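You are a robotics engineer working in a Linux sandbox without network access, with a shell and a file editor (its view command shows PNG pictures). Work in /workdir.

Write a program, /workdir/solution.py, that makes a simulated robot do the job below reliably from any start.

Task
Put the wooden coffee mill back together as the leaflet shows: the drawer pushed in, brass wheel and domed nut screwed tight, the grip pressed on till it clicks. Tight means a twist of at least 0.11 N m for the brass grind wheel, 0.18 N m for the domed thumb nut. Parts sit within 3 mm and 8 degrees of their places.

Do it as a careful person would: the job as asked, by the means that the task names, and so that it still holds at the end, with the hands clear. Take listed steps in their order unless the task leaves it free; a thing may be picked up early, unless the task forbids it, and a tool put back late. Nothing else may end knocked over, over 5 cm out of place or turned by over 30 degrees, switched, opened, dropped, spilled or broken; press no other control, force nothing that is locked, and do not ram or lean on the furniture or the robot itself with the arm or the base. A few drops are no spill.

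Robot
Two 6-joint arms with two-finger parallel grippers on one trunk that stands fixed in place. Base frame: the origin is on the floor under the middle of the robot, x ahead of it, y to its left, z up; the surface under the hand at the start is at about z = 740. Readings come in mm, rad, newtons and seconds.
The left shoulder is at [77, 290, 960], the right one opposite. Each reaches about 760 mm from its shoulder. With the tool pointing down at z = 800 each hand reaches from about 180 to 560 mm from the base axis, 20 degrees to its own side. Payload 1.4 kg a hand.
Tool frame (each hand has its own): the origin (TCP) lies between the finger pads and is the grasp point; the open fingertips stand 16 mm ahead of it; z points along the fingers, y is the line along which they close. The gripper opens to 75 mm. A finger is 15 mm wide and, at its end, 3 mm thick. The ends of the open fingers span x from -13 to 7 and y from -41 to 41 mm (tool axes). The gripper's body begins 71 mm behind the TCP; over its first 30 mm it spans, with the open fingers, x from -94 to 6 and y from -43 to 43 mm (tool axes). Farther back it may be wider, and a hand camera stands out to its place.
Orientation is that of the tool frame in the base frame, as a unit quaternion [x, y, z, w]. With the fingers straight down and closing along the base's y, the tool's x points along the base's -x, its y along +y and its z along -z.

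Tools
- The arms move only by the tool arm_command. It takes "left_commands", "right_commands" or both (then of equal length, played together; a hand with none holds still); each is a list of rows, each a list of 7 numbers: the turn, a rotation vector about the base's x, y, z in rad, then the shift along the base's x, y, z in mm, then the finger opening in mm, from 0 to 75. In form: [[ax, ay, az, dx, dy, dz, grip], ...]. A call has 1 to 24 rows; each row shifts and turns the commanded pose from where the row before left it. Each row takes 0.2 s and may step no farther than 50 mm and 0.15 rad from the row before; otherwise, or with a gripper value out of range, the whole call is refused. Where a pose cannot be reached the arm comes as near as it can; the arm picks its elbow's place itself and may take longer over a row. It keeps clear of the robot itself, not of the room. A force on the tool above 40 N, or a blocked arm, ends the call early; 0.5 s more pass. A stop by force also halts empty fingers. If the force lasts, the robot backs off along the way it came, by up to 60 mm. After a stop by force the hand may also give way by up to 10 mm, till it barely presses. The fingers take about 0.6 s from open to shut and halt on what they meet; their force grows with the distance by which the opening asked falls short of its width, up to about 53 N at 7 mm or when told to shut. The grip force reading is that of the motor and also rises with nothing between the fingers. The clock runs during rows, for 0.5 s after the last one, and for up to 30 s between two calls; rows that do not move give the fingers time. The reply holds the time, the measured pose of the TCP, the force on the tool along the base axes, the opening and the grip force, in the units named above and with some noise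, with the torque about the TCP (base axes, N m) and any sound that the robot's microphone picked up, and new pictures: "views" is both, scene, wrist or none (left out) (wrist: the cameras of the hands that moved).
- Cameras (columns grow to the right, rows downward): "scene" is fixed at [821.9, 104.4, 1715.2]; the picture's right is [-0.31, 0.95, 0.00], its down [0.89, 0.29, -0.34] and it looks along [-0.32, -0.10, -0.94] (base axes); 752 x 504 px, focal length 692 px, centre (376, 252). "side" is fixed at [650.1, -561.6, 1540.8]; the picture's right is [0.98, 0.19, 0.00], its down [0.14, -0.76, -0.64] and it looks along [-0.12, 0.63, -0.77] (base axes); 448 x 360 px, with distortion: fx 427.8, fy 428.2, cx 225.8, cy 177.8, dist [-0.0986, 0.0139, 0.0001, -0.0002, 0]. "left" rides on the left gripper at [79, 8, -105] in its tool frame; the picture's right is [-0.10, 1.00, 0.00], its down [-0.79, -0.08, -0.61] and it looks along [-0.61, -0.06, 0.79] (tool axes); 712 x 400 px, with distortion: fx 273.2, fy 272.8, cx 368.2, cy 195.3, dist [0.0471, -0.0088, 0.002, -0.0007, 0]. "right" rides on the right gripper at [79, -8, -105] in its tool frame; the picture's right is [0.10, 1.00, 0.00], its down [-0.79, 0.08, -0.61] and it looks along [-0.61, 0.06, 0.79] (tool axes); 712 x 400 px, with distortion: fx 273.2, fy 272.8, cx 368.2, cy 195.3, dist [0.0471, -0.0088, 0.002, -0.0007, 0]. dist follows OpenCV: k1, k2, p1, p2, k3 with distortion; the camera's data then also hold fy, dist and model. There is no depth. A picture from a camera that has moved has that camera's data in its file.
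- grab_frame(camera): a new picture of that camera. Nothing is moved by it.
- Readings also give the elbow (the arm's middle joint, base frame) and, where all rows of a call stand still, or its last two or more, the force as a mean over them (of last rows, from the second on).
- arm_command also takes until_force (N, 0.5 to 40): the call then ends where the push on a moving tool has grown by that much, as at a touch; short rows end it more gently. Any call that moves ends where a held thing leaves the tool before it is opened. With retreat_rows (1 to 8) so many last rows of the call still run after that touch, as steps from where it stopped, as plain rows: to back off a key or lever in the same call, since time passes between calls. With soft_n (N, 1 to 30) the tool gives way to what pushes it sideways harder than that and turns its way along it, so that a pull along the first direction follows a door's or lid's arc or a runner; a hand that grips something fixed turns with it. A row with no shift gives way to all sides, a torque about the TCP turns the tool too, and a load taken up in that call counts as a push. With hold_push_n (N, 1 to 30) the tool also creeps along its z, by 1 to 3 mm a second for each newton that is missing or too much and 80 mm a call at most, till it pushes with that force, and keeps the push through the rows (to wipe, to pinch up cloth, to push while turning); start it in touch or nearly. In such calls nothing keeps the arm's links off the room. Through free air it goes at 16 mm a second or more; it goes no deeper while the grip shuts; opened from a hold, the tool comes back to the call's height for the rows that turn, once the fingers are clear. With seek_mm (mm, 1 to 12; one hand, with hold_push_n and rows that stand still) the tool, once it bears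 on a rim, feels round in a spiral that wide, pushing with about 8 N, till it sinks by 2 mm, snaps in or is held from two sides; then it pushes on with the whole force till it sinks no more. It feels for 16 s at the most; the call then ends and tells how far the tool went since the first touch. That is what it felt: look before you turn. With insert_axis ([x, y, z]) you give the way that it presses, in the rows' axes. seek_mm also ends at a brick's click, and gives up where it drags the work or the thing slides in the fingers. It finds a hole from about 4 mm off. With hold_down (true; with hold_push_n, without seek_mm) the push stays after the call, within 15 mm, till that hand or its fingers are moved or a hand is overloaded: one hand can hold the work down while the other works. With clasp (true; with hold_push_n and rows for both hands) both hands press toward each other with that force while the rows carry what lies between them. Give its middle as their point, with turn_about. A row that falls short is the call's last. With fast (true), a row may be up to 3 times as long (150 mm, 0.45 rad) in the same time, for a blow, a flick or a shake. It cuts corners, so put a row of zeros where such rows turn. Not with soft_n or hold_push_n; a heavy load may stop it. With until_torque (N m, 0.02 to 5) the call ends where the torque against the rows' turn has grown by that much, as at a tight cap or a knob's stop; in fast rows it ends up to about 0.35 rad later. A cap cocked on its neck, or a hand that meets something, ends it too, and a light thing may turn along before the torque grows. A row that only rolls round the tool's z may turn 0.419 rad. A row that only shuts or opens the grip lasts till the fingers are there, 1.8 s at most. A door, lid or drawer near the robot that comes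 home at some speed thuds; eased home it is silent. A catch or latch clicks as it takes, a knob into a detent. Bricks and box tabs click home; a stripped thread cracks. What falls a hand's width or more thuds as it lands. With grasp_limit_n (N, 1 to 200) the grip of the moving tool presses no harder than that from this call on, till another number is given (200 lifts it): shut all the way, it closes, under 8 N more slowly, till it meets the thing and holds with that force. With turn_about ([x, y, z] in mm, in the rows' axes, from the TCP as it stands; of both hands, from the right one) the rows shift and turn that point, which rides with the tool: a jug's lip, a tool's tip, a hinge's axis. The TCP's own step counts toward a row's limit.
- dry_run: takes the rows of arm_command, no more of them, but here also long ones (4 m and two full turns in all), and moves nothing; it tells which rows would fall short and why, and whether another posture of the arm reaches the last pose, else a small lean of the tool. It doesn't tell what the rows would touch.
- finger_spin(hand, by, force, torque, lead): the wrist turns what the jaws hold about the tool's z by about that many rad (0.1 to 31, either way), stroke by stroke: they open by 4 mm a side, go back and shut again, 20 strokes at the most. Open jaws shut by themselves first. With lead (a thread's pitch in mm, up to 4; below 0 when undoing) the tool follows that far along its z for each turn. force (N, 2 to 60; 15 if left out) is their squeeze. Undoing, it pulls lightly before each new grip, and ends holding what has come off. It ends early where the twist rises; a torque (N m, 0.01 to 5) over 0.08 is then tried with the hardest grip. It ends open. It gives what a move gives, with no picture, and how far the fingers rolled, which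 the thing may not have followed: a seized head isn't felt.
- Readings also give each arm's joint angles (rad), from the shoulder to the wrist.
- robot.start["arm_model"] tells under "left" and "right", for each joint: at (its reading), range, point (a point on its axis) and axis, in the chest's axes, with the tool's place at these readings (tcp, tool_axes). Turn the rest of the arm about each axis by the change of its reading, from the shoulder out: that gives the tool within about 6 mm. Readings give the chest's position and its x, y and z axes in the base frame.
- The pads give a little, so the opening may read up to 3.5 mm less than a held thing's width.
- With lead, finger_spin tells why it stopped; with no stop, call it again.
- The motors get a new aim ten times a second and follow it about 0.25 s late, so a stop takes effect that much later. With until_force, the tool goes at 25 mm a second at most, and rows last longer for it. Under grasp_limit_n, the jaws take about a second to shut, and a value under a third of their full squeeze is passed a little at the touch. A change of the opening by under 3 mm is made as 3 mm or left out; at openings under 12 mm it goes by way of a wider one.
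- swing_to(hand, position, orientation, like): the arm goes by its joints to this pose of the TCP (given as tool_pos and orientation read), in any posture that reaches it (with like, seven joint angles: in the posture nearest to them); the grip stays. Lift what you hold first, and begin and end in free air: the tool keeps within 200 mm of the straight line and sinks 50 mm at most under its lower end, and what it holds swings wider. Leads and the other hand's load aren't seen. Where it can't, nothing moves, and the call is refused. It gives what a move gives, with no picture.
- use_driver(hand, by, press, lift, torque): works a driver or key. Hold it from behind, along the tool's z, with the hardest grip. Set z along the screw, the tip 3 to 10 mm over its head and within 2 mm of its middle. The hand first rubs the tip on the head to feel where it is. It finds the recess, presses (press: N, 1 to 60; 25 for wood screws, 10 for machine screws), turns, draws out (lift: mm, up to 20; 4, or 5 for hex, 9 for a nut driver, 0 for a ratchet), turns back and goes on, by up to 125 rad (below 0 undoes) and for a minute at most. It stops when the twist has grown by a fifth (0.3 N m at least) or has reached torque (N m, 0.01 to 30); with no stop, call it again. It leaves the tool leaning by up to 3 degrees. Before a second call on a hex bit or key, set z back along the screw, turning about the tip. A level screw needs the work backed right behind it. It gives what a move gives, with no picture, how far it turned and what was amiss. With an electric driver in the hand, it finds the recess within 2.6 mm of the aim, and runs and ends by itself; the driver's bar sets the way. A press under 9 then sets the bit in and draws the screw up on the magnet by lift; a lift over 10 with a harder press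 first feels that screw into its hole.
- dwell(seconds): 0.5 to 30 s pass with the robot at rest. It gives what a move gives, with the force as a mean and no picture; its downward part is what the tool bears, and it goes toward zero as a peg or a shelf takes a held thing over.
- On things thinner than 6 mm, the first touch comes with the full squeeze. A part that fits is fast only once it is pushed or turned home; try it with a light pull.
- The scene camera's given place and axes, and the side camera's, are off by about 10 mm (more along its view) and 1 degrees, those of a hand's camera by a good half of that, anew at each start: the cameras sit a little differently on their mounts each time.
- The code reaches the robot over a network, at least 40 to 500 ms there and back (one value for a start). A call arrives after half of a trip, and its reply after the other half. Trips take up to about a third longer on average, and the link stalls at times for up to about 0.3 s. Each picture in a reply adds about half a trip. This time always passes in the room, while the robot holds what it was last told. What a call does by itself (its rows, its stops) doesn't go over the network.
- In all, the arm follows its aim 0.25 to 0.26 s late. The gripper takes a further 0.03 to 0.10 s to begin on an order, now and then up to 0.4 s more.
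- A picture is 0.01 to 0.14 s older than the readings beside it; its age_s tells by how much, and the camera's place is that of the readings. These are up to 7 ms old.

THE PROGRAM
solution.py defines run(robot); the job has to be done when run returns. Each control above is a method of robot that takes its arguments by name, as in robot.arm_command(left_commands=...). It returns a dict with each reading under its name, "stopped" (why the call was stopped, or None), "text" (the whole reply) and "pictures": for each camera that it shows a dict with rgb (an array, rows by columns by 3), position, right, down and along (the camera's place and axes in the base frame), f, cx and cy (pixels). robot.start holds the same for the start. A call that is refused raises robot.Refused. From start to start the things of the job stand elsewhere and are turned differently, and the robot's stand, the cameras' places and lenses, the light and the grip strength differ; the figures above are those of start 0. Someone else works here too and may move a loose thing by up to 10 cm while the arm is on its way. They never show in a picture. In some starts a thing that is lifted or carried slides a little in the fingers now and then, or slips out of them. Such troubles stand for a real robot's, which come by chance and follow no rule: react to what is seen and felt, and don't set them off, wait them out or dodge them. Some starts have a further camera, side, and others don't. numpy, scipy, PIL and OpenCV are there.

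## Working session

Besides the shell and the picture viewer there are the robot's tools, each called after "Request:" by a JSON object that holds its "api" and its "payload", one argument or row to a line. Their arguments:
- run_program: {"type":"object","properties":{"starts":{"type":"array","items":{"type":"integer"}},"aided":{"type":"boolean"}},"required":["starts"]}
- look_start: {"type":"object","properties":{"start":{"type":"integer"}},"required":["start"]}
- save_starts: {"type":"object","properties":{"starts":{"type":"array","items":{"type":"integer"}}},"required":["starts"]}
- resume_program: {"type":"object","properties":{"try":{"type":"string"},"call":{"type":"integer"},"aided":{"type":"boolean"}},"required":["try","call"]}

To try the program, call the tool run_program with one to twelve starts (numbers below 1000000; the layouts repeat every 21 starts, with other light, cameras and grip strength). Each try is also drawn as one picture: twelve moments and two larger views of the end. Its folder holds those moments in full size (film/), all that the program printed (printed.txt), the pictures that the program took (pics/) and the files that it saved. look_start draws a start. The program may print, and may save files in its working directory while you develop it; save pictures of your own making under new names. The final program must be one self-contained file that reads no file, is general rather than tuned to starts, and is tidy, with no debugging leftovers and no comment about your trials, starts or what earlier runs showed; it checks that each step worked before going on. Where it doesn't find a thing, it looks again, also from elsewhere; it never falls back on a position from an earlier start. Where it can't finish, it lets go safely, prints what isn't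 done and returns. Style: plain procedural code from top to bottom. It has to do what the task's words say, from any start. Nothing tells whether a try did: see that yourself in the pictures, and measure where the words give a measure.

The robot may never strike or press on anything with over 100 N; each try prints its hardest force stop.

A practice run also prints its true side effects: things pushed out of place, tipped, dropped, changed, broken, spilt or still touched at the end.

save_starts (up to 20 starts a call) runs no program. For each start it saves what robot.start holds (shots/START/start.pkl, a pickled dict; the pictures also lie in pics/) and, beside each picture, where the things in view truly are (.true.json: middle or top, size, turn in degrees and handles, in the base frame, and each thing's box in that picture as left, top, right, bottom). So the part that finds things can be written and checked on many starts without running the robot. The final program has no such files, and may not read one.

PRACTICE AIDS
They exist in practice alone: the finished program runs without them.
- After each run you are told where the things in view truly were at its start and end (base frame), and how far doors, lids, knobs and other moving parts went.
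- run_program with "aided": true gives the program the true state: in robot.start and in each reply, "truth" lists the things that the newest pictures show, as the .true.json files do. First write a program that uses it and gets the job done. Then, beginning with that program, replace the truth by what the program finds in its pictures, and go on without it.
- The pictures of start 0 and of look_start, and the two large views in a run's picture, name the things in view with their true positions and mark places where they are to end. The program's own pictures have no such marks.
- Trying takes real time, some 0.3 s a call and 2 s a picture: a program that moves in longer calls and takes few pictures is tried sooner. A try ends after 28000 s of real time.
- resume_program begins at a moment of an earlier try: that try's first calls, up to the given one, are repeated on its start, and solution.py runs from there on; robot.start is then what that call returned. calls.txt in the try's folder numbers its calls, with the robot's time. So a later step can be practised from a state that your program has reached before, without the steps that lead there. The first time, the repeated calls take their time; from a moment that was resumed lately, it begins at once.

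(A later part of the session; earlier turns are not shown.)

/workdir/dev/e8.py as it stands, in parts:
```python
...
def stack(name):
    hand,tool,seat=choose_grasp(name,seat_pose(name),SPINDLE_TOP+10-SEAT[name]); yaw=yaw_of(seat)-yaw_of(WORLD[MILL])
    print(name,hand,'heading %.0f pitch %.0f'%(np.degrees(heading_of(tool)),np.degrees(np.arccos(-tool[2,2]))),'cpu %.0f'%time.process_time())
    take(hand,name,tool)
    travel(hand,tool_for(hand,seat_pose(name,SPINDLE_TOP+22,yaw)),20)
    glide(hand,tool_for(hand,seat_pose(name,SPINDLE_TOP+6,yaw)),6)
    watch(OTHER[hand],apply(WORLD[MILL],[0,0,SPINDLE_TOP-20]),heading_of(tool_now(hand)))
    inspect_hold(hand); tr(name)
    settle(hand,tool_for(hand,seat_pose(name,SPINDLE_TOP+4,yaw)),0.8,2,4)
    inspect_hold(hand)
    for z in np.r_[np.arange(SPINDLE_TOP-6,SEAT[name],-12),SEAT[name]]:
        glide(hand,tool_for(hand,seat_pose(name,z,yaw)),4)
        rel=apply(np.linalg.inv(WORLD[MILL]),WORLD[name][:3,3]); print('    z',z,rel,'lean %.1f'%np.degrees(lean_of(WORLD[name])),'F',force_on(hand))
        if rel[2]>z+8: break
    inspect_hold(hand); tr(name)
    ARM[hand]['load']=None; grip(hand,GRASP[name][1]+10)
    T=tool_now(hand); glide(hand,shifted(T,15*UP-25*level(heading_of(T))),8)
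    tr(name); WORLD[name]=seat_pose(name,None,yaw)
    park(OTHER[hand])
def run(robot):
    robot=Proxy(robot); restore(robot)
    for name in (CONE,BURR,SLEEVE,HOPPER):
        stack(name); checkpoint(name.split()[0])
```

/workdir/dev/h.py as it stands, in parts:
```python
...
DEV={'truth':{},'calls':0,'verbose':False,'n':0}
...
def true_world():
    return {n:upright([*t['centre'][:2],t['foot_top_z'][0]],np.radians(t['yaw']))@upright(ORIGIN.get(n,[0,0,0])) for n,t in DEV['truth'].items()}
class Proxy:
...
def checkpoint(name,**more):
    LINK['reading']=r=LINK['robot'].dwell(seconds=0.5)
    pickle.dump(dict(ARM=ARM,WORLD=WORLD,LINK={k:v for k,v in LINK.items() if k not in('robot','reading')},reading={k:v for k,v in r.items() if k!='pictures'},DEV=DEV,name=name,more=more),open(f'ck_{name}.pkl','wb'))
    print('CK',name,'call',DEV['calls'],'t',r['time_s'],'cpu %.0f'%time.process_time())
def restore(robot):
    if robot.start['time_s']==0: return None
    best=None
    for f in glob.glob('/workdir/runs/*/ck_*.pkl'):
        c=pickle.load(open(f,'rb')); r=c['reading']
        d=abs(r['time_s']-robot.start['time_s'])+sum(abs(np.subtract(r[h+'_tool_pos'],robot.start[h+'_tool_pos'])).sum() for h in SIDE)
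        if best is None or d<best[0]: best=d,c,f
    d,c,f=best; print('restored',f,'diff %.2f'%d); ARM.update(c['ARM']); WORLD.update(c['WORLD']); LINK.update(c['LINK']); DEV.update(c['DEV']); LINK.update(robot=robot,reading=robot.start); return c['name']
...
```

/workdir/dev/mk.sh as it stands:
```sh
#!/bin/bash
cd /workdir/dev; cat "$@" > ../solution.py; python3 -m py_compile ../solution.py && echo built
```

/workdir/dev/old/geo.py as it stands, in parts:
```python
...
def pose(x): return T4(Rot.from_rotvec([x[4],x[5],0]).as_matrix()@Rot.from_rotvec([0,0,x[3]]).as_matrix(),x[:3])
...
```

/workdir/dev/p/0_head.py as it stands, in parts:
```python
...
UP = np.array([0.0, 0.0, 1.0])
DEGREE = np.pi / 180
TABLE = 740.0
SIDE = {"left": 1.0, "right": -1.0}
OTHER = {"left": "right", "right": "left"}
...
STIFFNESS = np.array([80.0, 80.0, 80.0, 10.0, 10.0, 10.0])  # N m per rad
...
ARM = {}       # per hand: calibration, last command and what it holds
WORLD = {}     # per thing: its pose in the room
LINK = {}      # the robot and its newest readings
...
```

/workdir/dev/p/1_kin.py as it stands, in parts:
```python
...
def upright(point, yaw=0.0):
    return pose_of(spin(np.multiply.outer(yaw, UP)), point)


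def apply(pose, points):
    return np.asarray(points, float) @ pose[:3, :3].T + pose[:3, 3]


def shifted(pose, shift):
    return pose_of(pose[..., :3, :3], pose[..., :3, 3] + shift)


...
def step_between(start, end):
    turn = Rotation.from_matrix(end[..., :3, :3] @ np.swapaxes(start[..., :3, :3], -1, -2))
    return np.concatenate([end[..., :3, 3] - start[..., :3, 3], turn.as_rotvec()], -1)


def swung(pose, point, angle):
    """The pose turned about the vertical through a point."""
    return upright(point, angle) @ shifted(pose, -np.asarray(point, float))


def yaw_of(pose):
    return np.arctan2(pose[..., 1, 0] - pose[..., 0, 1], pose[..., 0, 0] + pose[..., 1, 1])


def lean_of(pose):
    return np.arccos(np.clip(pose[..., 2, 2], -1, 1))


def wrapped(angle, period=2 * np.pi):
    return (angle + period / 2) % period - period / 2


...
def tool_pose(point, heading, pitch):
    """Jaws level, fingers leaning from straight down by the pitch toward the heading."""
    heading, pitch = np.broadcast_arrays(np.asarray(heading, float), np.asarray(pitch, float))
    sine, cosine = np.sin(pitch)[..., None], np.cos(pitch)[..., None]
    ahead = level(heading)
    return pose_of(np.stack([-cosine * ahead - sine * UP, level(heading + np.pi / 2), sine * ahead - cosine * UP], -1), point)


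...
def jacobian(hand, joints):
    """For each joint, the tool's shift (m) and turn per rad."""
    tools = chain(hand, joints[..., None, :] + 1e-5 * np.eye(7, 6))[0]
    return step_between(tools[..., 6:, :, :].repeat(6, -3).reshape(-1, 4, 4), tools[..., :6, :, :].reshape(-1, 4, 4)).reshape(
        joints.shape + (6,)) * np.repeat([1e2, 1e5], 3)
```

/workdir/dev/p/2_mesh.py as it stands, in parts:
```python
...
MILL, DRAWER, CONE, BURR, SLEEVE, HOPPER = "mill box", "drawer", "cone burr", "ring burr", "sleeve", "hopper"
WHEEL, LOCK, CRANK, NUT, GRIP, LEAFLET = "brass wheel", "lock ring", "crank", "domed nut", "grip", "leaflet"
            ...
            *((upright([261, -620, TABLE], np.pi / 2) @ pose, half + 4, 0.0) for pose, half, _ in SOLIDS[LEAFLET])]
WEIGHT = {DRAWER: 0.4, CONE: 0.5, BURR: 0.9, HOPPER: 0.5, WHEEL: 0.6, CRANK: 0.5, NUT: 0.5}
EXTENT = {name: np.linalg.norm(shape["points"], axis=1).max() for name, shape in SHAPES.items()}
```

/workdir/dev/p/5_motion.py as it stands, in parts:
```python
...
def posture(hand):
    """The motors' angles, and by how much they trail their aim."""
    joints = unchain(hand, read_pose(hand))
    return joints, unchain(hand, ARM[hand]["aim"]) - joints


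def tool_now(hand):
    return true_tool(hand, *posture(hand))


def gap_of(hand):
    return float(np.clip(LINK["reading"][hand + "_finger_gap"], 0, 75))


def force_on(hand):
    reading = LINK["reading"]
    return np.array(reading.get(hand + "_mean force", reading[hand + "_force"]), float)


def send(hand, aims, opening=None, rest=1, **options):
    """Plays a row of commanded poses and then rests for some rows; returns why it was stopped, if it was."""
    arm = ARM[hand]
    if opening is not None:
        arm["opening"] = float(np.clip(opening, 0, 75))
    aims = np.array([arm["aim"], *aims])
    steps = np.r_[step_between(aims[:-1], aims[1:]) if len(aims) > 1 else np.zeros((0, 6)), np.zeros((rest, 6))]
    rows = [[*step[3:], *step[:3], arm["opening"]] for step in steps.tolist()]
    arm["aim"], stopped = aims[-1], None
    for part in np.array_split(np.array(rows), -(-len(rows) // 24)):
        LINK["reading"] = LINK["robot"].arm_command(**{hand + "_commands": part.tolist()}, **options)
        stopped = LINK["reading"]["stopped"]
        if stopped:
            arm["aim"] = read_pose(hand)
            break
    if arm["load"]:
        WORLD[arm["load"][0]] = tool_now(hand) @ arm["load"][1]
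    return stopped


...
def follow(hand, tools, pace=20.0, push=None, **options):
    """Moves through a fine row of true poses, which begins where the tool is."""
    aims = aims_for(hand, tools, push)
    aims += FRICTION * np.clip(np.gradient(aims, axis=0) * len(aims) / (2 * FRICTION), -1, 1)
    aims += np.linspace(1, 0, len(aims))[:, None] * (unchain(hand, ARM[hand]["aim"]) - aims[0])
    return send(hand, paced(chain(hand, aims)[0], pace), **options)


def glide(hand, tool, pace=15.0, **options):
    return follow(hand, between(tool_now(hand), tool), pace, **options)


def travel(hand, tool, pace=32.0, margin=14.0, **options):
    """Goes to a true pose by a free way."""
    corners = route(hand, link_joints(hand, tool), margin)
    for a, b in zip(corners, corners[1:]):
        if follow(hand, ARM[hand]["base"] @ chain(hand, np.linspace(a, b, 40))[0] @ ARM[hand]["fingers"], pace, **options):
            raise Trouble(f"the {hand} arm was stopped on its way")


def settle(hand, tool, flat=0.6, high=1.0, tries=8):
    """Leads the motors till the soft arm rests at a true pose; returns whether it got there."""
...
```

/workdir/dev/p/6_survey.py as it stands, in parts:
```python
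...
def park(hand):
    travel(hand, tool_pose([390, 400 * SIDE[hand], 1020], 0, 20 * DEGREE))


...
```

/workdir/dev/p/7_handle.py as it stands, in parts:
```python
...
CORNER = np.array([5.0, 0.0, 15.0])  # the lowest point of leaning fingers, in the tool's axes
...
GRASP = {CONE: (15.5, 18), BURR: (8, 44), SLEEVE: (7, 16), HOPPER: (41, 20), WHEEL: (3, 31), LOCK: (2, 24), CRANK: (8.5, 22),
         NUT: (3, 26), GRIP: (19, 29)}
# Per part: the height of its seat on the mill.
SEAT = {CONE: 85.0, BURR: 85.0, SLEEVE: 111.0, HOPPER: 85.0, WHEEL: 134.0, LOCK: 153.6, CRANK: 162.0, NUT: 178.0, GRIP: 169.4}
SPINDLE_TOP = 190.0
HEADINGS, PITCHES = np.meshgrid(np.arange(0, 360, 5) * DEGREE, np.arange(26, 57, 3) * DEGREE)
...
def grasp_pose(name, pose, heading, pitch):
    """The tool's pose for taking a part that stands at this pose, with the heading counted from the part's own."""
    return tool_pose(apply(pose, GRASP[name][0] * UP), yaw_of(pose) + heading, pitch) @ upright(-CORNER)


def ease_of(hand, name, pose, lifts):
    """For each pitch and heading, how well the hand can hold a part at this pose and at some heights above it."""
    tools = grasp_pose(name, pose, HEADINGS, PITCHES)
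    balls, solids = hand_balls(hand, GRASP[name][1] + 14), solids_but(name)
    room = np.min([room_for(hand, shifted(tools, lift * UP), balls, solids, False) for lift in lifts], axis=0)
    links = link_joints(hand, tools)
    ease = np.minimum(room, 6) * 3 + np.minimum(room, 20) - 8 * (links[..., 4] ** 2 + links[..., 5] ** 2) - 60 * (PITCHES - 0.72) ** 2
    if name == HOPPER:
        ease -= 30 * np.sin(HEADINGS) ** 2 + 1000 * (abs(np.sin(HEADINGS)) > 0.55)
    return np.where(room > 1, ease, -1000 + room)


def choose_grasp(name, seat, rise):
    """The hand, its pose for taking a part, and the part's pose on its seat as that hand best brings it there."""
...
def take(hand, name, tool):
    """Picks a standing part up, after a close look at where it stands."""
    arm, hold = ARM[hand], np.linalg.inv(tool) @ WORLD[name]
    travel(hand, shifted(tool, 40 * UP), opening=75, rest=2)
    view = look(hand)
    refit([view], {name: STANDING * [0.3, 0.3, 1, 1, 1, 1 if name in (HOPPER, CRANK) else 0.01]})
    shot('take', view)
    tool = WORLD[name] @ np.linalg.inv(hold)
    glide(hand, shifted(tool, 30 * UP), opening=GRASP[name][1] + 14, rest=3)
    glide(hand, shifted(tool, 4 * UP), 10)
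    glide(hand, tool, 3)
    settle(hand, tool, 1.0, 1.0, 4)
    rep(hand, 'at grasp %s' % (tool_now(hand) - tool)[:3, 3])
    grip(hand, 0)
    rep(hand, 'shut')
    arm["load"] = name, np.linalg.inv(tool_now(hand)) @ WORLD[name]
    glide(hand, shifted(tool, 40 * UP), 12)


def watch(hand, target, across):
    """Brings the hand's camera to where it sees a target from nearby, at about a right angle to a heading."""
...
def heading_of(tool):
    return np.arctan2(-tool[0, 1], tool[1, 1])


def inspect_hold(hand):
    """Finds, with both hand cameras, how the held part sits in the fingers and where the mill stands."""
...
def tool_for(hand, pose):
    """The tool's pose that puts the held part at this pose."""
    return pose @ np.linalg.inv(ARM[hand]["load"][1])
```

View /workdir/v/a.png

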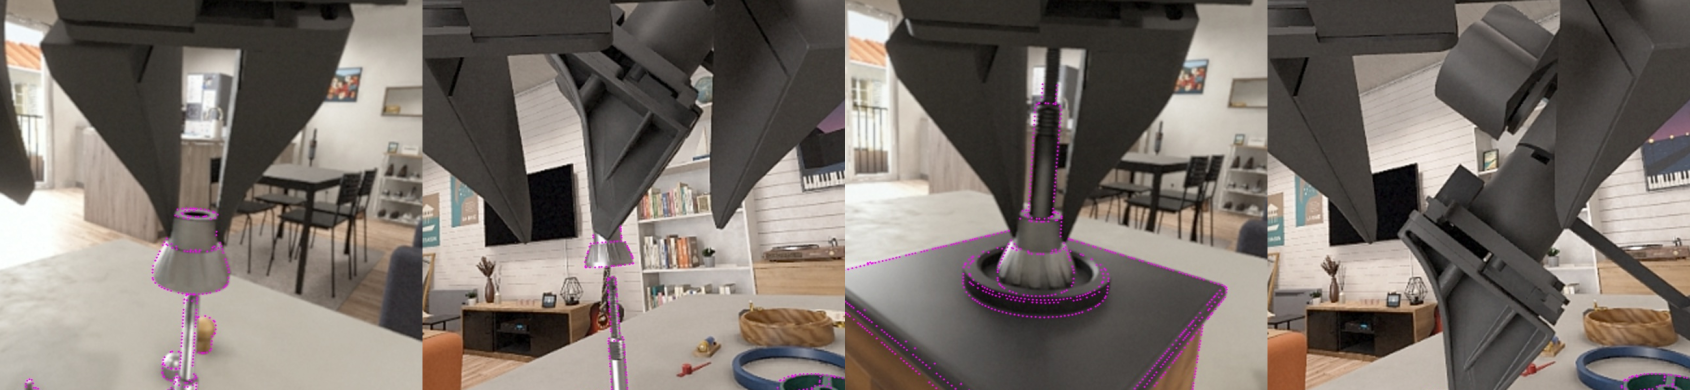

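```bash
cd /workdir/dev; python3 - <<'EOF'
import re
s=open('p/7_handle.py').read()
s=s.replace("- 60 * (PITCHES - 0.72) ** 2\n","- 60 * (PITCHES - 0.72) ** 2\n    ease += 0.03 * SIDE[hand] * pose[1, 3]\n")
s=s.replace("    travel(hand, shifted(tool, 40 * UP), opening=75, rest=2)\n    view","    park(OTHER[hand])\n    travel(hand, shifted(tool, 40 * UP), opening=75, rest=2)\n    view")
open('p/7_handle.py','w').write(s)
s=open('p/6_survey.py').read()
s=s.replace("""    travel(hand, tool_pose([390, 400 * SIDE[hand], 1020], 0, 20 * DEGREE))""","""    rest = tool_pose([390, 400 * SIDE[hand], 1020], 0, 20 * DEGREE)
    if np.linalg.norm(step_between(tool_now(hand), rest)[:3]) > 30:
        travel(hand, rest)""")
open('p/6_survey.py','w').write(s)
s=open('e8.py').read()
s=s.replace("restore(robot)\n","done=restore(robot)\n").replace("for name in (CONE,BURR,SLEEVE,HOPPER):","todo=[CONE,BURR,SLEEVE,HOPPER]; todo=todo[1+['cal','cone','ring','sleeve'].index(done)-1:]\n    for name in todo:").replace("; print('    z',z,rel,'lean %.1f'%np.degrees(lean_of(WORLD[name])),'F',force_on(hand))","; print(' ',rel-[0,0,z],end='')")
open('e8.py','w').write(s)
EOF
./mk.sh p/*.py h.py e8.py
```

```text
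built
```

Request:
{"api": "resume_program", "payload": {
  "try": "017_start1",
  "call": 114,
  "aided": true
}}

```text
start 1: the program ran to its end; ended at 425 s after 129 calls; force stops 0; side effects: none; picture: runs/018_start1/film.png
truly, at the start (base frame, mm): table mill box middle [524.0, -15.0, 835.0], turned 87.0 degrees; cone burr middle [518.0, -150.0, 753.0], turned 118.0 degrees; ring burr middle [438.0, -157.0, 750.0], turned 74.0 degrees; white sleeve middle [528.0, -219.0, 751.0], turned 88.0 degrees; green hopper middle [437.0, -252.0, 764.0], turned 90.0 degrees; red lock ring middle [446.0, 145.0, 744.0], turned 80.0 degrees; black crank middle [547.0, 153.0, 751.0], turned 66.0 degrees; grounds tray middle [655.0, -159.0, 759.0], turned 21.0 degrees; brass grind wheel middle [458.0, 93.0, 746.0], turned 105.0 degrees; domed thumb nut middle [679.0, 117.0, 751.0], turned 68.0 degrees; wooden crank grip middle [734.0, 121.0, 759.0], turned 99.0 degrees; leaflet middle [261.0, -620.0, 873.0], turned 90.0 degrees; blue clock rim middle [490.0, -415.0, 749.0], turned 90.0 degrees; deck board middle [380.0, 730.0, 747.0], turned 180.0 degrees; tide clock case middle [515.0, -620.0, 760.0], turned 90.0 degrees
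truly, at the end (base frame, mm): table mill box middle [524.0, -15.0, 835.0], turned 87.0 degrees; cone burr middle [524.0, -15.0, 838.0], turned 143.0 degrees; ring burr middle [525.0, -15.0, 835.0], turned 102.0 degrees; white sleeve middle [524.0, -15.0, 862.0], turned 139.0 degrees; green hopper middle [525.0, -15.0, 855.0], turned 88.0 degrees; red lock ring middle [446.0, 145.0, 744.0], turned 80.0 degrees; black crank middle [547.0, 153.0, 751.0], turned 66.0 degrees; grounds tray middle [655.0, -159.0, 759.0], turned 21.0 degrees; brass grind wheel middle [458.0, 93.0, 746.0], turned 105.0 degrees; domed thumb nut middle [679.0, 117.0, 751.0], turned 68.0 degrees; wooden crank grip middle [734.0, 121.0, 759.0], turned 99.0 degrees; leaflet middle [269.0, 2.0, 873.0], turned 88.0 degrees; red clock hand middle [633.0, -393.0, 746.0], turned 160.0 degrees; blue clock rim middle [490.0, -415.0, 749.0], turned 90.0 degrees; deck board middle [380.0, 730.0, 747.0], turned 180.0 degrees
]   hold ring burr 0.72 [-0.4  0.7 -0.1] [ 0.   0.1 -0. ] off axis [-0.7 -0.2 86.1] lean 0.1
   TRUE ring burr rel [-0.  0. 85.] yaw 102.0 tilt 0 | mill [524. -15. 740.] 87.0 | est [-0.1  0.6 86.1]
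   TRUE ring burr rel [-0.  0. 85.] yaw 102.0 tilt 0 | mill [524. -15. 740.] 87.0 | est [-0.1  0.6 86.1]
CK ring call 158 t 286.1 cpu 2
sleeve right heading -13 pitch 35 cpu 3
  at grasp [-0.2  0.2  0.2] r p [ 523.4 -218.3  761.9] lag [-2.5 -1.8 -5.2] [0.  0.8 0.3] F [-0.4 -0.4 -0.7] T [ 3. -2. -2.] gap 30.0 0.0
  shut r p [ 525.  -218.3  763.6] lag [-1.  -1.6 -3.5] [0.2 0.4 0.3] F [ 0.6 -0.1 -0. ] T [ 1. -2.  0.] gap 14.4 54.0
   hold sleeve 0.77 [0.2 1.  1.5] [-1.8 -0.1  0. ] off axis [  0.8   2.2 197.6] lean 1.7
   TRUE sleeve rel [  3.   -0.8 196. ] yaw 136.0 tilt 0 | mill [524. -15. 740.] 87.0 | est [  2.1  -1.  197.6]
   hold sleeve 0.83 [ 0.1 -0.7 -0.3] [0.6 0.6 0. ] off axis [  0.6  -1.8 191.4] lean 0.9
  [-0.9 -0.7  0.5]  [-0.4 -0.9  1.1]  [-0.2 -0.8 -0.9]  [-0.3 -1.   1.4]  [ 0.  -0.3 -0.5]  [ 0.1 -0.9 -0.2]  [ 0.3 -1.2  0.3]  [ 0.4 -0.7  1.2]   hold sleeve 0.75 [-0.4 -0.3 -0.5] [ 0.5  0.5 -0. ] off axis [ -0.4  -0.  111.7] lean 0.7
   TRUE sleeve rel [ -0.   0. 111.] yaw 139.0 tilt 1 | mill [524. -15. 740.] 87.0 | est [ -0.1   0.3 111.7]
   TRUE sleeve rel [ -0.   0. 111.] yaw 139.0 tilt 0 | mill [524. -15. 740.] 87.0 | est [ -0.1   0.3 111.7]
CK sleeve call 199 t 354.1 cpu 4
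hopper right heading 70 pitch 38 cpu 4
  at grasp [ 0.8 -0.6  0.7] r p [ 436.8 -259.   796.5] lag [ 1.2  0.5 -0.5] [0.  0.3 0.1] F [ 0.1  1.  -1.4] T [-1. -1.  2.] gap 33.9 0.0
  shut r p [ 435.8 -258.6  796.7] lag [ 0.2  0.8 -0.4] [0.1 0.7 0.1] F [-0.5  0.2 -0.4] T [ 2. -3. -3.] gap 19.5 54.0
   hold hopper 0.80 [-0.8  0.2 -0.5] [-0.4  0.3  0.9] off axis [ -1.1  -0.3 189.3] lean 1.4
   TRUE hopper rel [  1.    0.1 187. ] yaw 88.0 tilt 1 | mill [524. -15. 740.] 87.0 | est [ -0.4   0.9 189.3]
   hold hopper 0.79 [0.  0.1 0.7] [ 0.   0.  -0.1] off axis [  0.2   0.2 195.8] lean 0.2
  [-1.3  0.  -5.2]  [ 1.1  1.8 -5. ]  [-1.2  0.2 -4.3]  [-0.7  0.6 -5. ]  [-0.9  1.2 -5. ]  [-1.9  0.3 -3.7]  [-2.1 -0.3 -1.6]  [-0.1  1.  -2.5]  [ 0.  -1.2  3.7]  [ 1.5 -0.2  6.6]   hold hopper 0.66 [ 0.2 -0.9  0. ] [-0.4  0.2  0.4] off axis [ 0.5  0.3 91.7] lean 0.3
   TRUE hopper rel [ 0.1 -1.  91. ] yaw 88.0 tilt 0 | mill [524. -15. 740.] 87.0 | est [ 0.3 -0.5 91.7]
   TRUE hopper rel [ 0.1 -1.  91. ] yaw 88.0 tilt 0 | mill [524. -15. 740.] 87.0 | est [ 0.3 -0.5 91.7]
CK hopper call 243 t 424.9 cpu 5
```

View /workdir/runs/018_start1/film.png

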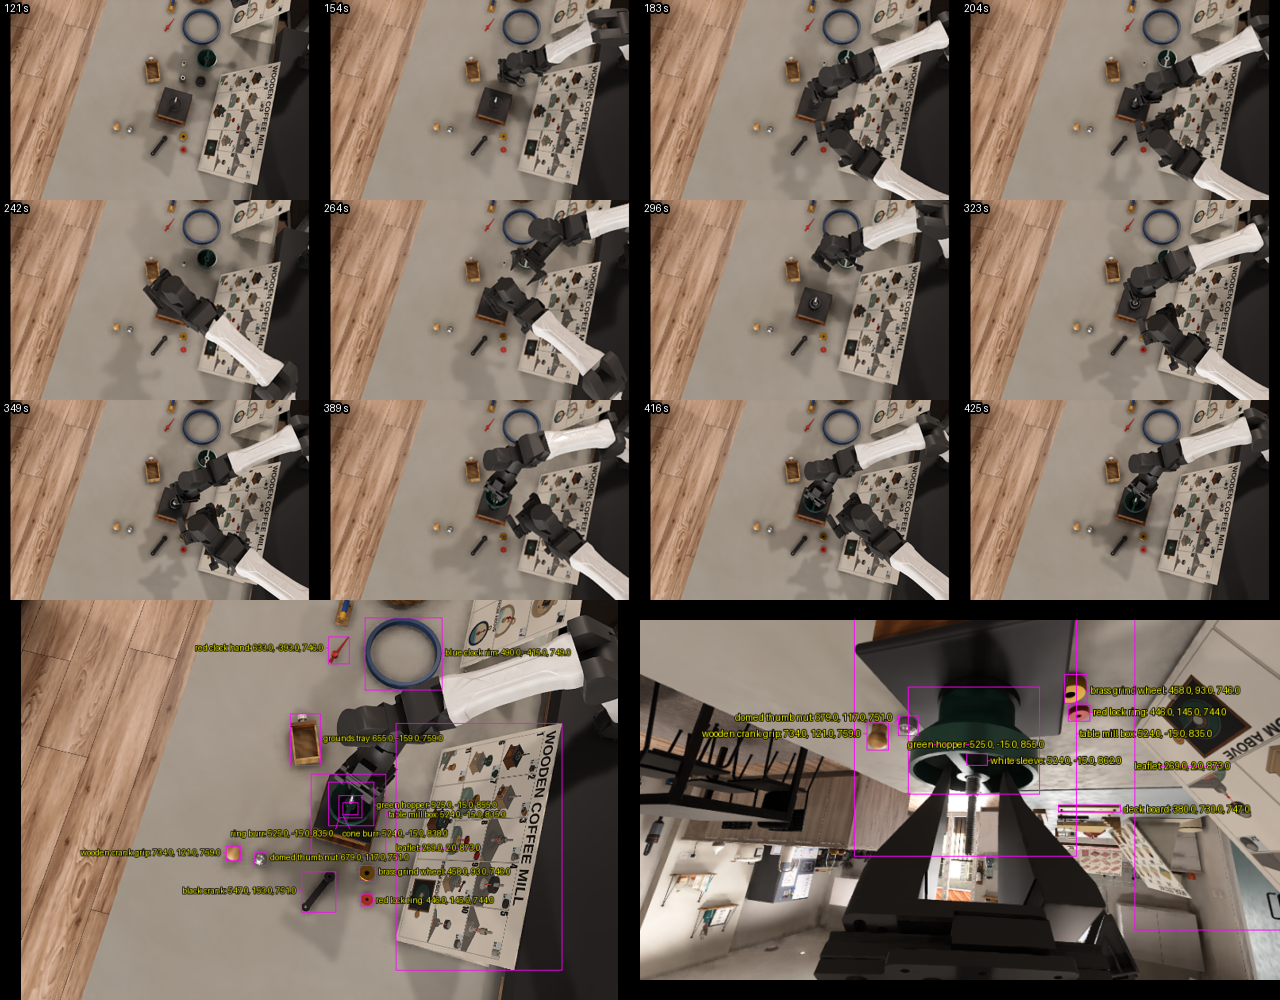

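```bash
cd /workdir/dev; sed -i 's/HOPPER: 85.0, WHEEL: 134.0/HOPPER: 91.0, WHEEL: 140.0/' p/7_handle.py; sed -i 's/HOPPER: 0.5, WHEEL/HOPPER: 1.3, WHEEL/' p/2_mesh.py
cat >> h.py <<'EOF'
def seat_pose(name, height=None, yaw=0.0):
    return WORLD[MILL]@upright([0,0,SEAT[name] if height is None else height],yaw)
def tr(name,tag=''):
    r=LINK['robot'].grab_frame(camera='scene'); T=true_world(); t=DEV['truth'][name]
    print('   TRUE',tag,name,'rel',apply(np.linalg.inv(T[MILL]),T[name][:3,3]),'yaw',t['yaw'],'tilt',t['tilt'],'| mill',T[MILL][:3,3],DEV['truth'][MILL]['yaw'],DEV['truth'][MILL]['tilt'],'| est',apply(np.linalg.inv(WORLD[MILL]),WORLD[name][:3,3]))
def wrench(hand):
    j,l=posture(hand); J=jacobian(hand,j); w=np.linalg.solve(J,l*STIFFNESS)
    return 'F %s M %s lag %s'%(w[:3],np.round(w[3:]*100),np.round(np.degrees(l)*10))
EOF
cat > e9.py <<'EOF'
def run(robot):
    robot=Proxy(robot); done=restore(robot); WORLD[HOPPER]=seat_pose(HOPPER)
    name=WHEEL
    for h in SIDE:
        e=ease_of(h,name,seat_pose(name),(0,12))
        for r in range(0,11,2):
            ok=np.degrees(wrapped(HEADINGS[r][e[r]>-500]+yaw_of(WORLD[MILL]))); print(h,'pitch %.0f'%np.degrees(PITCHES[r,0]),len(ok),(ok.min().round(),ok.max().round()) if len(ok) else '')
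    hand,tool,seat=choose_grasp(name,seat_pose(name),SPINDLE_TOP+10-SEAT[name]); yaw=yaw_of(seat)-yaw_of(WORLD[MILL])
    print(name,hand,'heading %.0f pitch %.0f'%(np.degrees(heading_of(tool)),np.degrees(np.arccos(-tool[2,2]))),'cpu %.0f'%time.process_time())
    take(hand,name,tool)
    travel(hand,tool_for(hand,seat_pose(name,SPINDLE_TOP+22,yaw)),20)
    glide(hand,tool_for(hand,seat_pose(name,SPINDLE_TOP+8,yaw)),6)
    watch(OTHER[hand],apply(WORLD[MILL],[0,0,SPINDLE_TOP-20]),heading_of(tool_now(hand)))
    inspect_hold(hand); tr(name)
    settle(hand,tool_for(hand,seat_pose(name,SPINDLE_TOP+4,yaw)),0.8,2,4)
    for z in np.r_[np.arange(SPINDLE_TOP-6,140,-8)]:
        glide(hand,tool_for(hand,seat_pose(name,z,yaw)),4)
        rel=apply(np.linalg.inv(WORLD[MILL]),WORLD[name][:3,3]); print(z,rel,wrench(hand))
        if rel[2]>z+5: break
    inspect_hold(hand); tr(name); print(DEV['truth'][name]); print(LINK['reading']['text'][:1500]); print('heading',np.degrees(heading_of(tool_now(hand))))
    checkpoint('wheel_on')
EOF
./mk.sh p/*.py h.py e9.py
```

```text
built
```

Request:
{"api": "resume_program", "payload": {
  "try": "018_start1",
  "call": 243,
  "aided": true
}}

```text
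start 1: the program ran to its end; ended at 475 s after 29 calls; force stops 0; side effects: moulin wheel is still touched; picture: runs/019_start1/film.png
truly, at the start (base frame, mm): table mill box middle [524.0, -15.0, 835.0], turned 87.0 degrees; cone burr middle [518.0, -150.0, 753.0], turned 118.0 degrees; ring burr middle [438.0, -157.0, 750.0], turned 74.0 degrees; white sleeve middle [528.0, -219.0, 751.0], turned 88.0 degrees; green hopper middle [437.0, -252.0, 764.0], turned 90.0 degrees; red lock ring middle [446.0, 145.0, 744.0], turned 80.0 degrees; black crank middle [547.0, 153.0, 751.0], turned 66.0 degrees; grounds tray middle [655.0, -159.0, 759.0], turned 21.0 degrees; brass grind wheel middle [458.0, 93.0, 746.0], turned 105.0 degrees; domed thumb nut middle [679.0, 117.0, 751.0], turned 68.0 degrees; wooden crank grip middle [734.0, 121.0, 759.0], turned 99.0 degrees; leaflet middle [261.0, -620.0, 873.0], turned 90.0 degrees; blue clock rim middle [490.0, -415.0, 749.0], turned 90.0 degrees; deck board middle [380.0, 730.0, 747.0], turned 180.0 degrees; tide clock case middle [515.0, -620.0, 760.0], turned 90.0 degrees
truly, at the end (base frame, mm): table mill box middle [524.0, -15.0, 835.0], turned 87.0 degrees; cone burr middle [524.0, -15.0, 838.0], turned 143.0 degrees; ring burr middle [524.0, -15.0, 835.0], turned 102.0 degrees; white sleeve middle [524.0, -15.0, 862.0], turned 139.0 degrees; green hopper middle [525.0, -14.0, 855.0], turned 88.0 degrees; red lock ring middle [446.0, 145.0, 744.0], turned 80.0 degrees; black crank middle [547.0, 153.0, 751.0], turned 66.0 degrees; grounds tray middle [655.0, -159.0, 759.0], turned 21.0 degrees; brass grind wheel middle [525.0, -15.0, 898.0], turned 128.0 degrees; domed thumb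 nut middle [679.0, 117.0, 751.0], turned 68.0 degrees; wooden crank grip middle [734.0, 121.0, 759.0], turned 99.0 degrees; leaflet middle [269.0, 2.0, 873.0], turned 88.0 degrees; blue clock rim middle [490.0, -415.0, 749.0], turned 90.0 degrees; red clock hand middle [633.0, -393.0, 746.0], turned 160.0 degrees
)
right pitch 38 27 (np.float64(-32.0), np.float64(98.0))
right pitch 44 27 (np.float64(-32.0), np.float64(98.0))
right pitch 50 29 (np.float64(-37.0), np.float64(103.0))
right pitch 56 29 (np.float64(-37.0), np.float64(103.0))
brass wheel left heading -54 pitch 41 cpu 1
  at grasp [ 0.5 -0.5 -0.3] l p [454.4  95.5 757.6] lag [-0.3  1.1  0.3] [0.2 0.1 0. ] F [-0.8  0.6 -0.2] T [-5. -2. -1.] gap 44.7 0.0
  shut l p [453.2  94.6 757. ] lag [-1.3  0.6 -0.2] [0.3 0.3 0. ] F [-0.1  0.3 -0.1] T [ 0. -3. -3.] gap 30.6 54.2
   hold brass wheel 0.90 [-1.4  0.1  0.8] [ 0.1  0.7 -0. ] off axis [ -3.3  -1.6 199.5] lean 0.9
   TRUE  brass wheel rel [ -1.2   2.9 199. ] yaw 126.0 tilt 0 | mill [524. -15. 740.] 87.0 0 | est [ -1.8   3.2 199.5]
184.0 [ -0.5   1.4 184.1] F [0.7 0.1 0.2] M [-4.  5. -9.] lag [ 1. -1. -1. -6. -2.  2.]
176.0 [ -0.2   1.2 175.5] F [ 2.8 -1.4  0.6] M [32. 57. -8.] lag [ 1.  2. -2. -5. -1.  3.]
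168.0 [  0.5   1.3 168.4] F [ 3.6 -2.2  0.5] M [45. 70. -5.] lag [ 1.  3. -3. -6. -1.  2.]
160.0 [  1.    1.5 160.2] F [ 5.4 -3.6  1.1] M [ 79. 117.  -2.] lag [ 0.  4. -5. -5. -1.  2.]
152.0 [  0.3   1.4 152.4] F [ 5.9 -3.8  1.2] M [ 85. 129.  -4.] lag [ 1.  4. -5. -3. -1.  2.]
144.0 [ -1.4  -0.2 151.9] F [-0.2  0.7 -3.1] M [-46. -55.  -9.] lag [  1.   7.   4. -11.  -2.   2.]
   hold brass wheel 0.62 [0.3 0.6 0.4] [ 0.1  0.7 -0. ] off axis [  0.7  -0.8 152.5] lean 0.3
   TRUE  brass wheel rel [  0.1  -1.  151. ] yaw 128.0 tilt 1 | mill [524. -15. 740.] 87.0 0 | est [ -0.7  -0.7 152.5]
{'name': 'brass grind wheel', 'centre': [525.0, -15.0, 898.0], 'size': [32.0, 32.0, 12.0], 'yaw': 128.0, 'tilt': 1, 'foot_top_z': [891.0, 904.0]}
time_s: 473.1
left_tool_pos: [522.4, -15.0, 911.6]
left_orientation: [0.276, 0.889, -0.101, 0.352]
left_force: [-2.3, 1.0, 3.8]
left_torque: [0.03, 0.1, 0.02]
left_finger_gap: 30.3
left_grasp_force: 53.1
left_joint angles: [0.602, 0.656, 0.0, 1.36, 0.375, 1.587, -0.005]
left_elbow: [209.0, 197.1, 1169.1]
right_tool_pos: [457.7, -97.0, 981.2]
right_orientation: [-0.423, 0.782, 0.217, 0.403]
right_force: [0.6, 0.0, 0.3]
right_torque: [0.0, -0.01, 0.0]
right_finger_gap: 75.0
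right_grasp_force: 0.1
right_joint angles: [0.318, 0.134, 0.0, 1.909, 0.267, 1.038, -0.436]
right_elbow: [112.0, -282.9, 1222.0]
left joints allow a turn about the tool's z of: [2.094, -2.094]
chest position: [-0.2, 0.1, 960.0]
chest axes: [[1.0, 0.0, 0.0002], [0.0, 1.0, -0.0001], [-0.0002, 0.0001, 1.0]]
heading -32.52838317746275
CK wheel_on call 272 t 475.1 cpu 2
```

```bash
cd /workdir/dev; cat > e10.py <<'EOF'
def arc(name, z0, z1, h0, h1, pitch):
    s=np.linspace(0,1,30)
    return np.array([grasp_pose(name,seat_pose(name,z0+(z1-z0)*k),h0+(h1-h0)*k-yaw_of(WORLD[MILL]),pitch) for k in s])
def run(robot):
    robot=Proxy(robot); done=restore(robot); name=WHEEL; hand='left'; pitch=38*DEGREE
    T=tool_now(hand); axis=WORLD[MILL][:3,3]
    tools=np.array([swung(T,axis,a) for a in np.linspace(0,-50*DEGREE,20)])
    follow(hand,tools,push=np.r_[0,0,-2,0,0,0]); print(wrench(hand)); tr(name)
    ARM[hand]['load']=None
    z=151.5
    for k in range(14):
        send(hand,[],GRASP[name][1]+12,rest=2)
        follow(hand,arc(name,z,z,heading_of(tool_now(hand)),20*DEGREE,pitch))
        print('   start',(tool_now(hand)-arc(name,z,z,20*DEGREE,0,pitch)[0])[:3,3],wrench(hand))
        send(hand,[],0,rest=6,grasp_limit_n=8)
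        g=LINK['reading'][hand+'_grasp_force'],gap_of(hand)
        follow(hand,arc(name,z,z-0.5,20*DEGREE,-80*DEGREE,pitch),push=np.r_[0,0,-1,0,0,0])
        zz=apply(tool_now(hand),CORNER)[2]-TABLE-GRASP[name][0]
        print(k,g,'z %.1f'%zz,wrench(hand),LINK['reading'][hand+'_torque']); tr(name)
        z=DEV['truth'][name]['centre'][2]-TABLE-6.2
    checkpoint('wheel_run')
EOF
./mk.sh p/*.py h.py e10.py
```

```text
built
```

Request:
{"api": "resume_program", "payload": {
  "try": "019_start1",
  "call": 272,
  "aided": true
}}

```text
start 1: the program ran to its end; ended at 668 s after 73 calls; force stops 0; side effects: moulin wheel is still touched; picture: runs/020_start1/film.png
truly, at the start (base frame, mm): table mill box middle [524.0, -15.0, 835.0], turned 87.0 degrees; cone burr middle [518.0, -150.0, 753.0], turned 118.0 degrees; ring burr middle [438.0, -157.0, 750.0], turned 74.0 degrees; white sleeve middle [528.0, -219.0, 751.0], turned 88.0 degrees; green hopper middle [437.0, -252.0, 764.0], turned 90.0 degrees; red lock ring middle [446.0, 145.0, 744.0], turned 80.0 degrees; black crank middle [547.0, 153.0, 751.0], turned 66.0 degrees; grounds tray middle [655.0, -159.0, 759.0], turned 21.0 degrees; brass grind wheel middle [458.0, 93.0, 746.0], turned 105.0 degrees; domed thumb nut middle [679.0, 117.0, 751.0], turned 68.0 degrees; wooden crank grip middle [734.0, 121.0, 759.0], turned 99.0 degrees; leaflet middle [261.0, -620.0, 873.0], turned 90.0 degrees; blue clock rim middle [490.0, -415.0, 749.0], turned 90.0 degrees; deck board middle [380.0, 730.0, 747.0], turned 180.0 degrees; tide clock case middle [515.0, -620.0, 760.0], turned 90.0 degrees
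truly, at the end (base frame, mm): table mill box middle [524.0, -15.0, 835.0], turned 87.0 degrees; ring burr middle [525.0, -15.0, 835.0], turned 102.0 degrees; white sleeve middle [524.0, -15.0, 862.0], turned 139.0 degrees; green hopper middle [525.0, -14.0, 855.0], turned 88.0 degrees; red lock ring middle [446.0, 145.0, 744.0], turned 80.0 degrees; black crank middle [547.0, 153.0, 751.0], turned 66.0 degrees; grounds tray middle [655.0, -159.0, 759.0], turned 21.0 degrees; brass grind wheel middle [524.0, -15.0, 890.0], turned 151.0 degrees; domed thumb nut middle [679.0, 117.0, 751.0], turned 68.0 degrees; wooden crank grip middle [734.0, 121.0, 759.0], turned 99.0 degrees; leaflet middle [269.0, 2.0, 873.0], turned 88.0 degrees; blue clock rim middle [490.0, -415.0, 749.0], turned 90.0 degrees; red clock hand middle [633.0, -393.0, 746.0], turned 160.0 degrees
] M [4451. 6315. 3175.] lag [  -7.   76. -146.  124.   36.  -94.]
7 (7.4, 31.2) z 143.0 F [-259.4   99.8  -89. ] M [-3750. -5893.  3302.] lag [ -7. -46.  97. -85.  33. -88.] [0.01, -0.02, 0.07]
   TRUE  brass wheel rel [ -0.   0. 146.] yaw 19.0 tilt 0 | mill [524. -15. 740.] 87.0 0 | est [  1.    0.2 150.7]
   start [0.8 3.2 0.3] F [ 194.7 -202.2   88. ] M [4113. 5844. 2987.] lag [  -8.   68. -131.  115.   33.  -93.]
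8 (6.9, 31.5) z 143.9 F [-278.   106.4  -96.4] M [-4017. -6309.  3567.] lag [ -8. -48. 103. -91.  35. -90.] [-0.01, 0.0, 0.0]
   TRUE  brass wheel rel [ -0.   0. 146.] yaw -73.0 tilt 0 | mill [524. -15. 740.] 87.0 0 | est [  1.    0.2 150.7]
   start [ 0.4  3.9 -2.5] F [ 204.5 -211.6   90.9] M [4319. 6122. 3097.] lag [  -9.   71. -143.  124.   36.  -96.]
9 (9.3, 31.5) z 144.5 F [-289.9  112.4 -101.5] M [-4222. -6591.  3683.] lag [ -6. -48. 106. -93.  33. -92.] [-0.03, -0.04, 0.01]
   TRUE  brass wheel rel [ -0.   0. 145.] yaw -172.0 tilt 0 | mill [524. -15. 740.] 87.0 0 | est [  1.    0.2 150.7]
   start [-0.4  3.   0.2] F [ 210.5 -218.1   94.4] M [4446. 6314. 3188.] lag [  -7.   77. -148.  127.   36.  -99.]
10 (6.8, 31.8) z 143.0 F [-258.5   98.1  -88.4] M [-3720. -5858.  3353.] lag [ -8. -46.  97. -86.  37. -94.] [0.0, 0.08, 0.0]
   TRUE  brass wheel rel [ -0.   0. 145.] yaw 89.0 tilt 0 | mill [524. -15. 740.] 87.0 0 | est [  1.    0.2 150.7]
   start [-0.1  3.4  0.4] F [ 200.  -207.6   89.4] M [4227. 5994. 3051.] lag [  -7.   72. -138.  119.   34.  -95.]
11 (7.2, 30.9) z 140.9 F [-282.2  108.5  -95.3] M [-4063. -6393.  3637.] lag [ -7. -50. 104. -91.  37. -94.] [-0.04, -0.01, 0.02]
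   TRUE  brass wheel rel [ -0.   0. 145.] yaw -12.0 tilt 0 | mill [524. -15. 740.] 87.0 0 | est [  1.    0.2 150.7]
   start [ 0.2  2.5 -0.1] F [ 203.7 -210.9   90.7] M [4311. 6104. 3068.] lag [  -8.   73. -142.  125.   39. -102.]
12 (8.6, 31.5) z 142.5 F [-277.6  105.5  -94.9] M [-3990. -6293.  3584.] lag [ -8. -48. 103. -91.  37. -95.] [0.0, 0.03, 0.03]
   TRUE  brass wheel rel [ -0.   0. 144.] yaw -110.0 tilt 0 | mill [524. -15. 740.] 87.0 0 | est [  1.    0.2 150.7]
   start [ 0.9  3.3 -0.3] F [ 205.4 -211.6   90.4] M [4338. 6143. 3048.] lag [ -10.   75. -145.  129.   43. -108.]
13 (6.7, 31.8) z 138.1 F [-341.9  131.5 -113.5] M [-4878. -7747.  4379.] lag [  -8.  -60.  119. -104.   37. -104.] [0.0, 0.09, 0.01]
   TRUE  brass wheel rel [ -0.   0. 144.] yaw 151.0 tilt 0 | mill [524. -15. 740.] 87.0 0 | est [  1.    0.2 150.7]
CK wheel_run call 345 t 668.1 cpu 1
```

```bash
cd /workdir; cut -c1-150 runs/020_start1/printed.txt | head -24
```

```text
restored /workdir/runs/019_start1/ck_wheel_on.pkl diff 0.50
F [13.4 -4.8  2.9] M [ 183.  297. -180.] lag [ 1.  9. -4. 10. -3.  5.]
   TRUE  brass wheel rel [ -0.   0. 149.] yaw 79.0 tilt 0 | mill [524. -15. 740.] 87.0 0 | est [  1.    0.2 150.7]
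   [276] {'left hand out of reach, approached as far as the arm can': 'row 18 (row 18: the arm would meet the other arm; short by 1.0 mm and 0.07 rad)
   start [0.  2.1 0.9] F [ 184.2 -192.    88.1] M [3910. 5540. 2843.] lag [  -6.   59. -111.   93.   28.  -75.]
0 (6.7, 31.5) z 149.8 F [-162.9   62.8  -59. ] M [-2402. -3720.  2051.] lag [ -6. -29.  66. -58.  25. -64.] [0.03, 0.02, 0.05]
   TRUE  brass wheel rel [ -0.   0. 149.] yaw -11.0 tilt 0 | mill [524. -15. 740.] 87.0 0 | est [  1.    0.2 150.7]
   start [0.4 1.8 2.4] F [ 188.5 -195.3   88.3] M [4003. 5656. 2837.] lag [  -7.   64. -119.  101.   35.  -83.]
1 (8.7, 31.5) z 147.9 F [-238.2   93.4  -86. ] M [-3522. -5438.  2988.] lag [ -5. -40.  91. -81.  28. -80.] [-0.04, 0.07, 0.01]
   TRUE  brass wheel rel [ -0.   0. 149.] yaw -108.0 tilt 0 | mill [524. -15. 740.] 87.0 0 | est [  1.    0.2 150.7]
   start [-0.2  1.6  1.3] F [ 184.9 -192.8   86.5] M [3930. 5556. 2849.] lag [  -5.   62. -117.   99.   30.  -81.]
2 (6.7, 31.8) z 146.4 F [-248.9   97.2  -88. ] M [-3655. -5659.  3157.] lag [ -5. -43.  93. -81.  31. -81.] [-0.01, 0.02, 0.0]
   TRUE  brass wheel rel [ -0.   0. 148.] yaw 153.0 tilt 0 | mill [524. -15. 740.] 87.0 0 | est [  1.    0.2 150.7]
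   start [-0.3  2.1  1.1] F [ 202.6 -210.3   93.2] M [4291. 6086. 3077.] lag [  -6.   71. -136.  116.   34.  -89.]
3 (8.7, 31.2) z 147.1 F [-308.2  119.4 -109.9] M [-4500. -6998.  3924.] lag [ -7. -50. 110. -95.  35. -88.] [-0.01, 0.0, 0.04]
   TRUE  brass wheel rel [ -0.   0. 148.] yaw 52.0 tilt 0 | mill [524. -15. 740.] 87.0 0 | est [  1.    0.2 150.7]
   start [0.4 1.9 1.1] F [ 193.8 -201.7   89.5] M [4106. 5828. 2977.] lag [  -6.   67. -127.  110.   32.  -89.]
4 (5.7, 31.2) z 145.6 F [-276.2  106.3  -97.1] M [-4011. -6277.  3517.] lag [ -7. -47. 101. -89.  34. -87.] [-0.01, 0.0, 0.04]
   TRUE  brass wheel rel [ -0.   0. 147.] yaw -43.0 tilt 0 | mill [524. -15. 740.] 87.0 0 | est [  1.    0.2 150.7]
   start [-0.4  2.9  0.7] F [ 203.5 -211.4   93.4] M [4304. 6115. 3114.] lag [  -7.   71. -137.  116.   33.  -92.]
5 (6.5, 31.5) z 146.0 F [-267.8  102.6  -94. ] M [-3888. -6073.  3439.] lag [ -7. -46.  99. -85.  35. -87.] [0.01, -0.01, -0.01]
   TRUE  brass wheel rel [ -0.   0. 147.] yaw -140.0 tilt 0 | mill [524. -15. 740.] 87.0 0 | est [  1.    0.2 150.7]
   start [-0.2  2.9  1.1] F [ 202.4 -210.1   92.2] M [4280. 6078. 3087.] lag [  -7.   72. -137.  117.   34.  -95.]
6 (7.0, 31.8) z 145.2 F [-291.7  114.  -103. ] M [-4265. -6644.  3659.] lag [ -6. -48. 106. -92.  30. -86.] [-0.04, 0.04, 0.03]
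```

```bash
cd /workdir/dev; python3 - <<'EOF'
s=open('p/5_motion.py').read()
s=s.replace("""        stopped = LINK["reading"]["stopped"]
""","""        stopped = LINK["reading"]["stopped"] or next((key for key in LINK["reading"] if "out of reach" in key), None)
""")
open('p/5_motion.py','w').write(s)
s=open('h.py').read()
s=s.replace("""    return 'F %s M %s lag %s'%(w[:3],np.round(w[3:]*100),np.round(np.degrees(l)*10))""","""    return 'lag %s T %s F %s'%(np.round(np.degrees(l)*10),np.round(np.array(LINK['reading'][hand+'_torque'])*100),force_on(hand))""")
s=s.replace("""print('   TRUE',tag,name,'rel',apply(np.linalg.inv(T[MILL]),T[name][:3,3]),'yaw',t['yaw'],'tilt',t['tilt'],'| mill',T[MILL][:3,3],""","""print('   TRUE',tag,name.split()[-1],apply(np.linalg.inv(T[MILL]),T[name][:3,3]),t['yaw'],t['tilt'],'| mill',T[MILL][:2,3],""")
open('h.py','w').write(s)
EOF
cat > e10.py <<'EOF'
def arc(name, z0, z1, h0, h1, pitch):
    s=np.linspace(0,1,30)
    return np.array([grasp_pose(name,seat_pose(name,z0+(z1-z0)*k),h0+(h1-h0)*k-yaw_of(WORLD[MILL]),pitch) for k in s])
def run(robot):
    robot=Proxy(robot); done=restore(robot); name=WHEEL; hand='left'; pitch=38*DEGREE
    park('right')
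    T=tool_now(hand); axis=WORLD[MILL][:3,3]
    tools=np.array([swung(T,axis,a) for a in np.linspace(0,-50*DEGREE,20)])
    follow(hand,tools,push=np.r_[0,0,-2,0,0,0])
    ARM[hand]['load']=None
    z=149.5
    for k in range(27):
        send(hand,[],GRASP[name][1]+12,rest=2)
        follow(hand,arc(name,z,z,heading_of(tool_now(hand)),20*DEGREE,pitch))
        if k==19: checkpoint('wheel_run')
        send(hand,[],0,rest=6,grasp_limit_n=8)
        g=LINK['reading'][hand+'_grasp_force'],gap_of(hand)
        follow(hand,arc(name,z,z-0.4,20*DEGREE,-80*DEGREE,pitch),push=np.r_[0,0,-1,0,0,0],rest=0)
        zz=apply(tool_now(hand),CORNER)[2]-TABLE-GRASP[name][0]
        if k>16:
            print(k,g,'z %.1f'%zz,wrench(hand)); tr(name)
        z=max(z-0.41,140)
    print(DEV['truth'][name])
    checkpoint('wheel_down')
EOF
./mk.sh p/*.py h.py e10.py
```

```text
built
```

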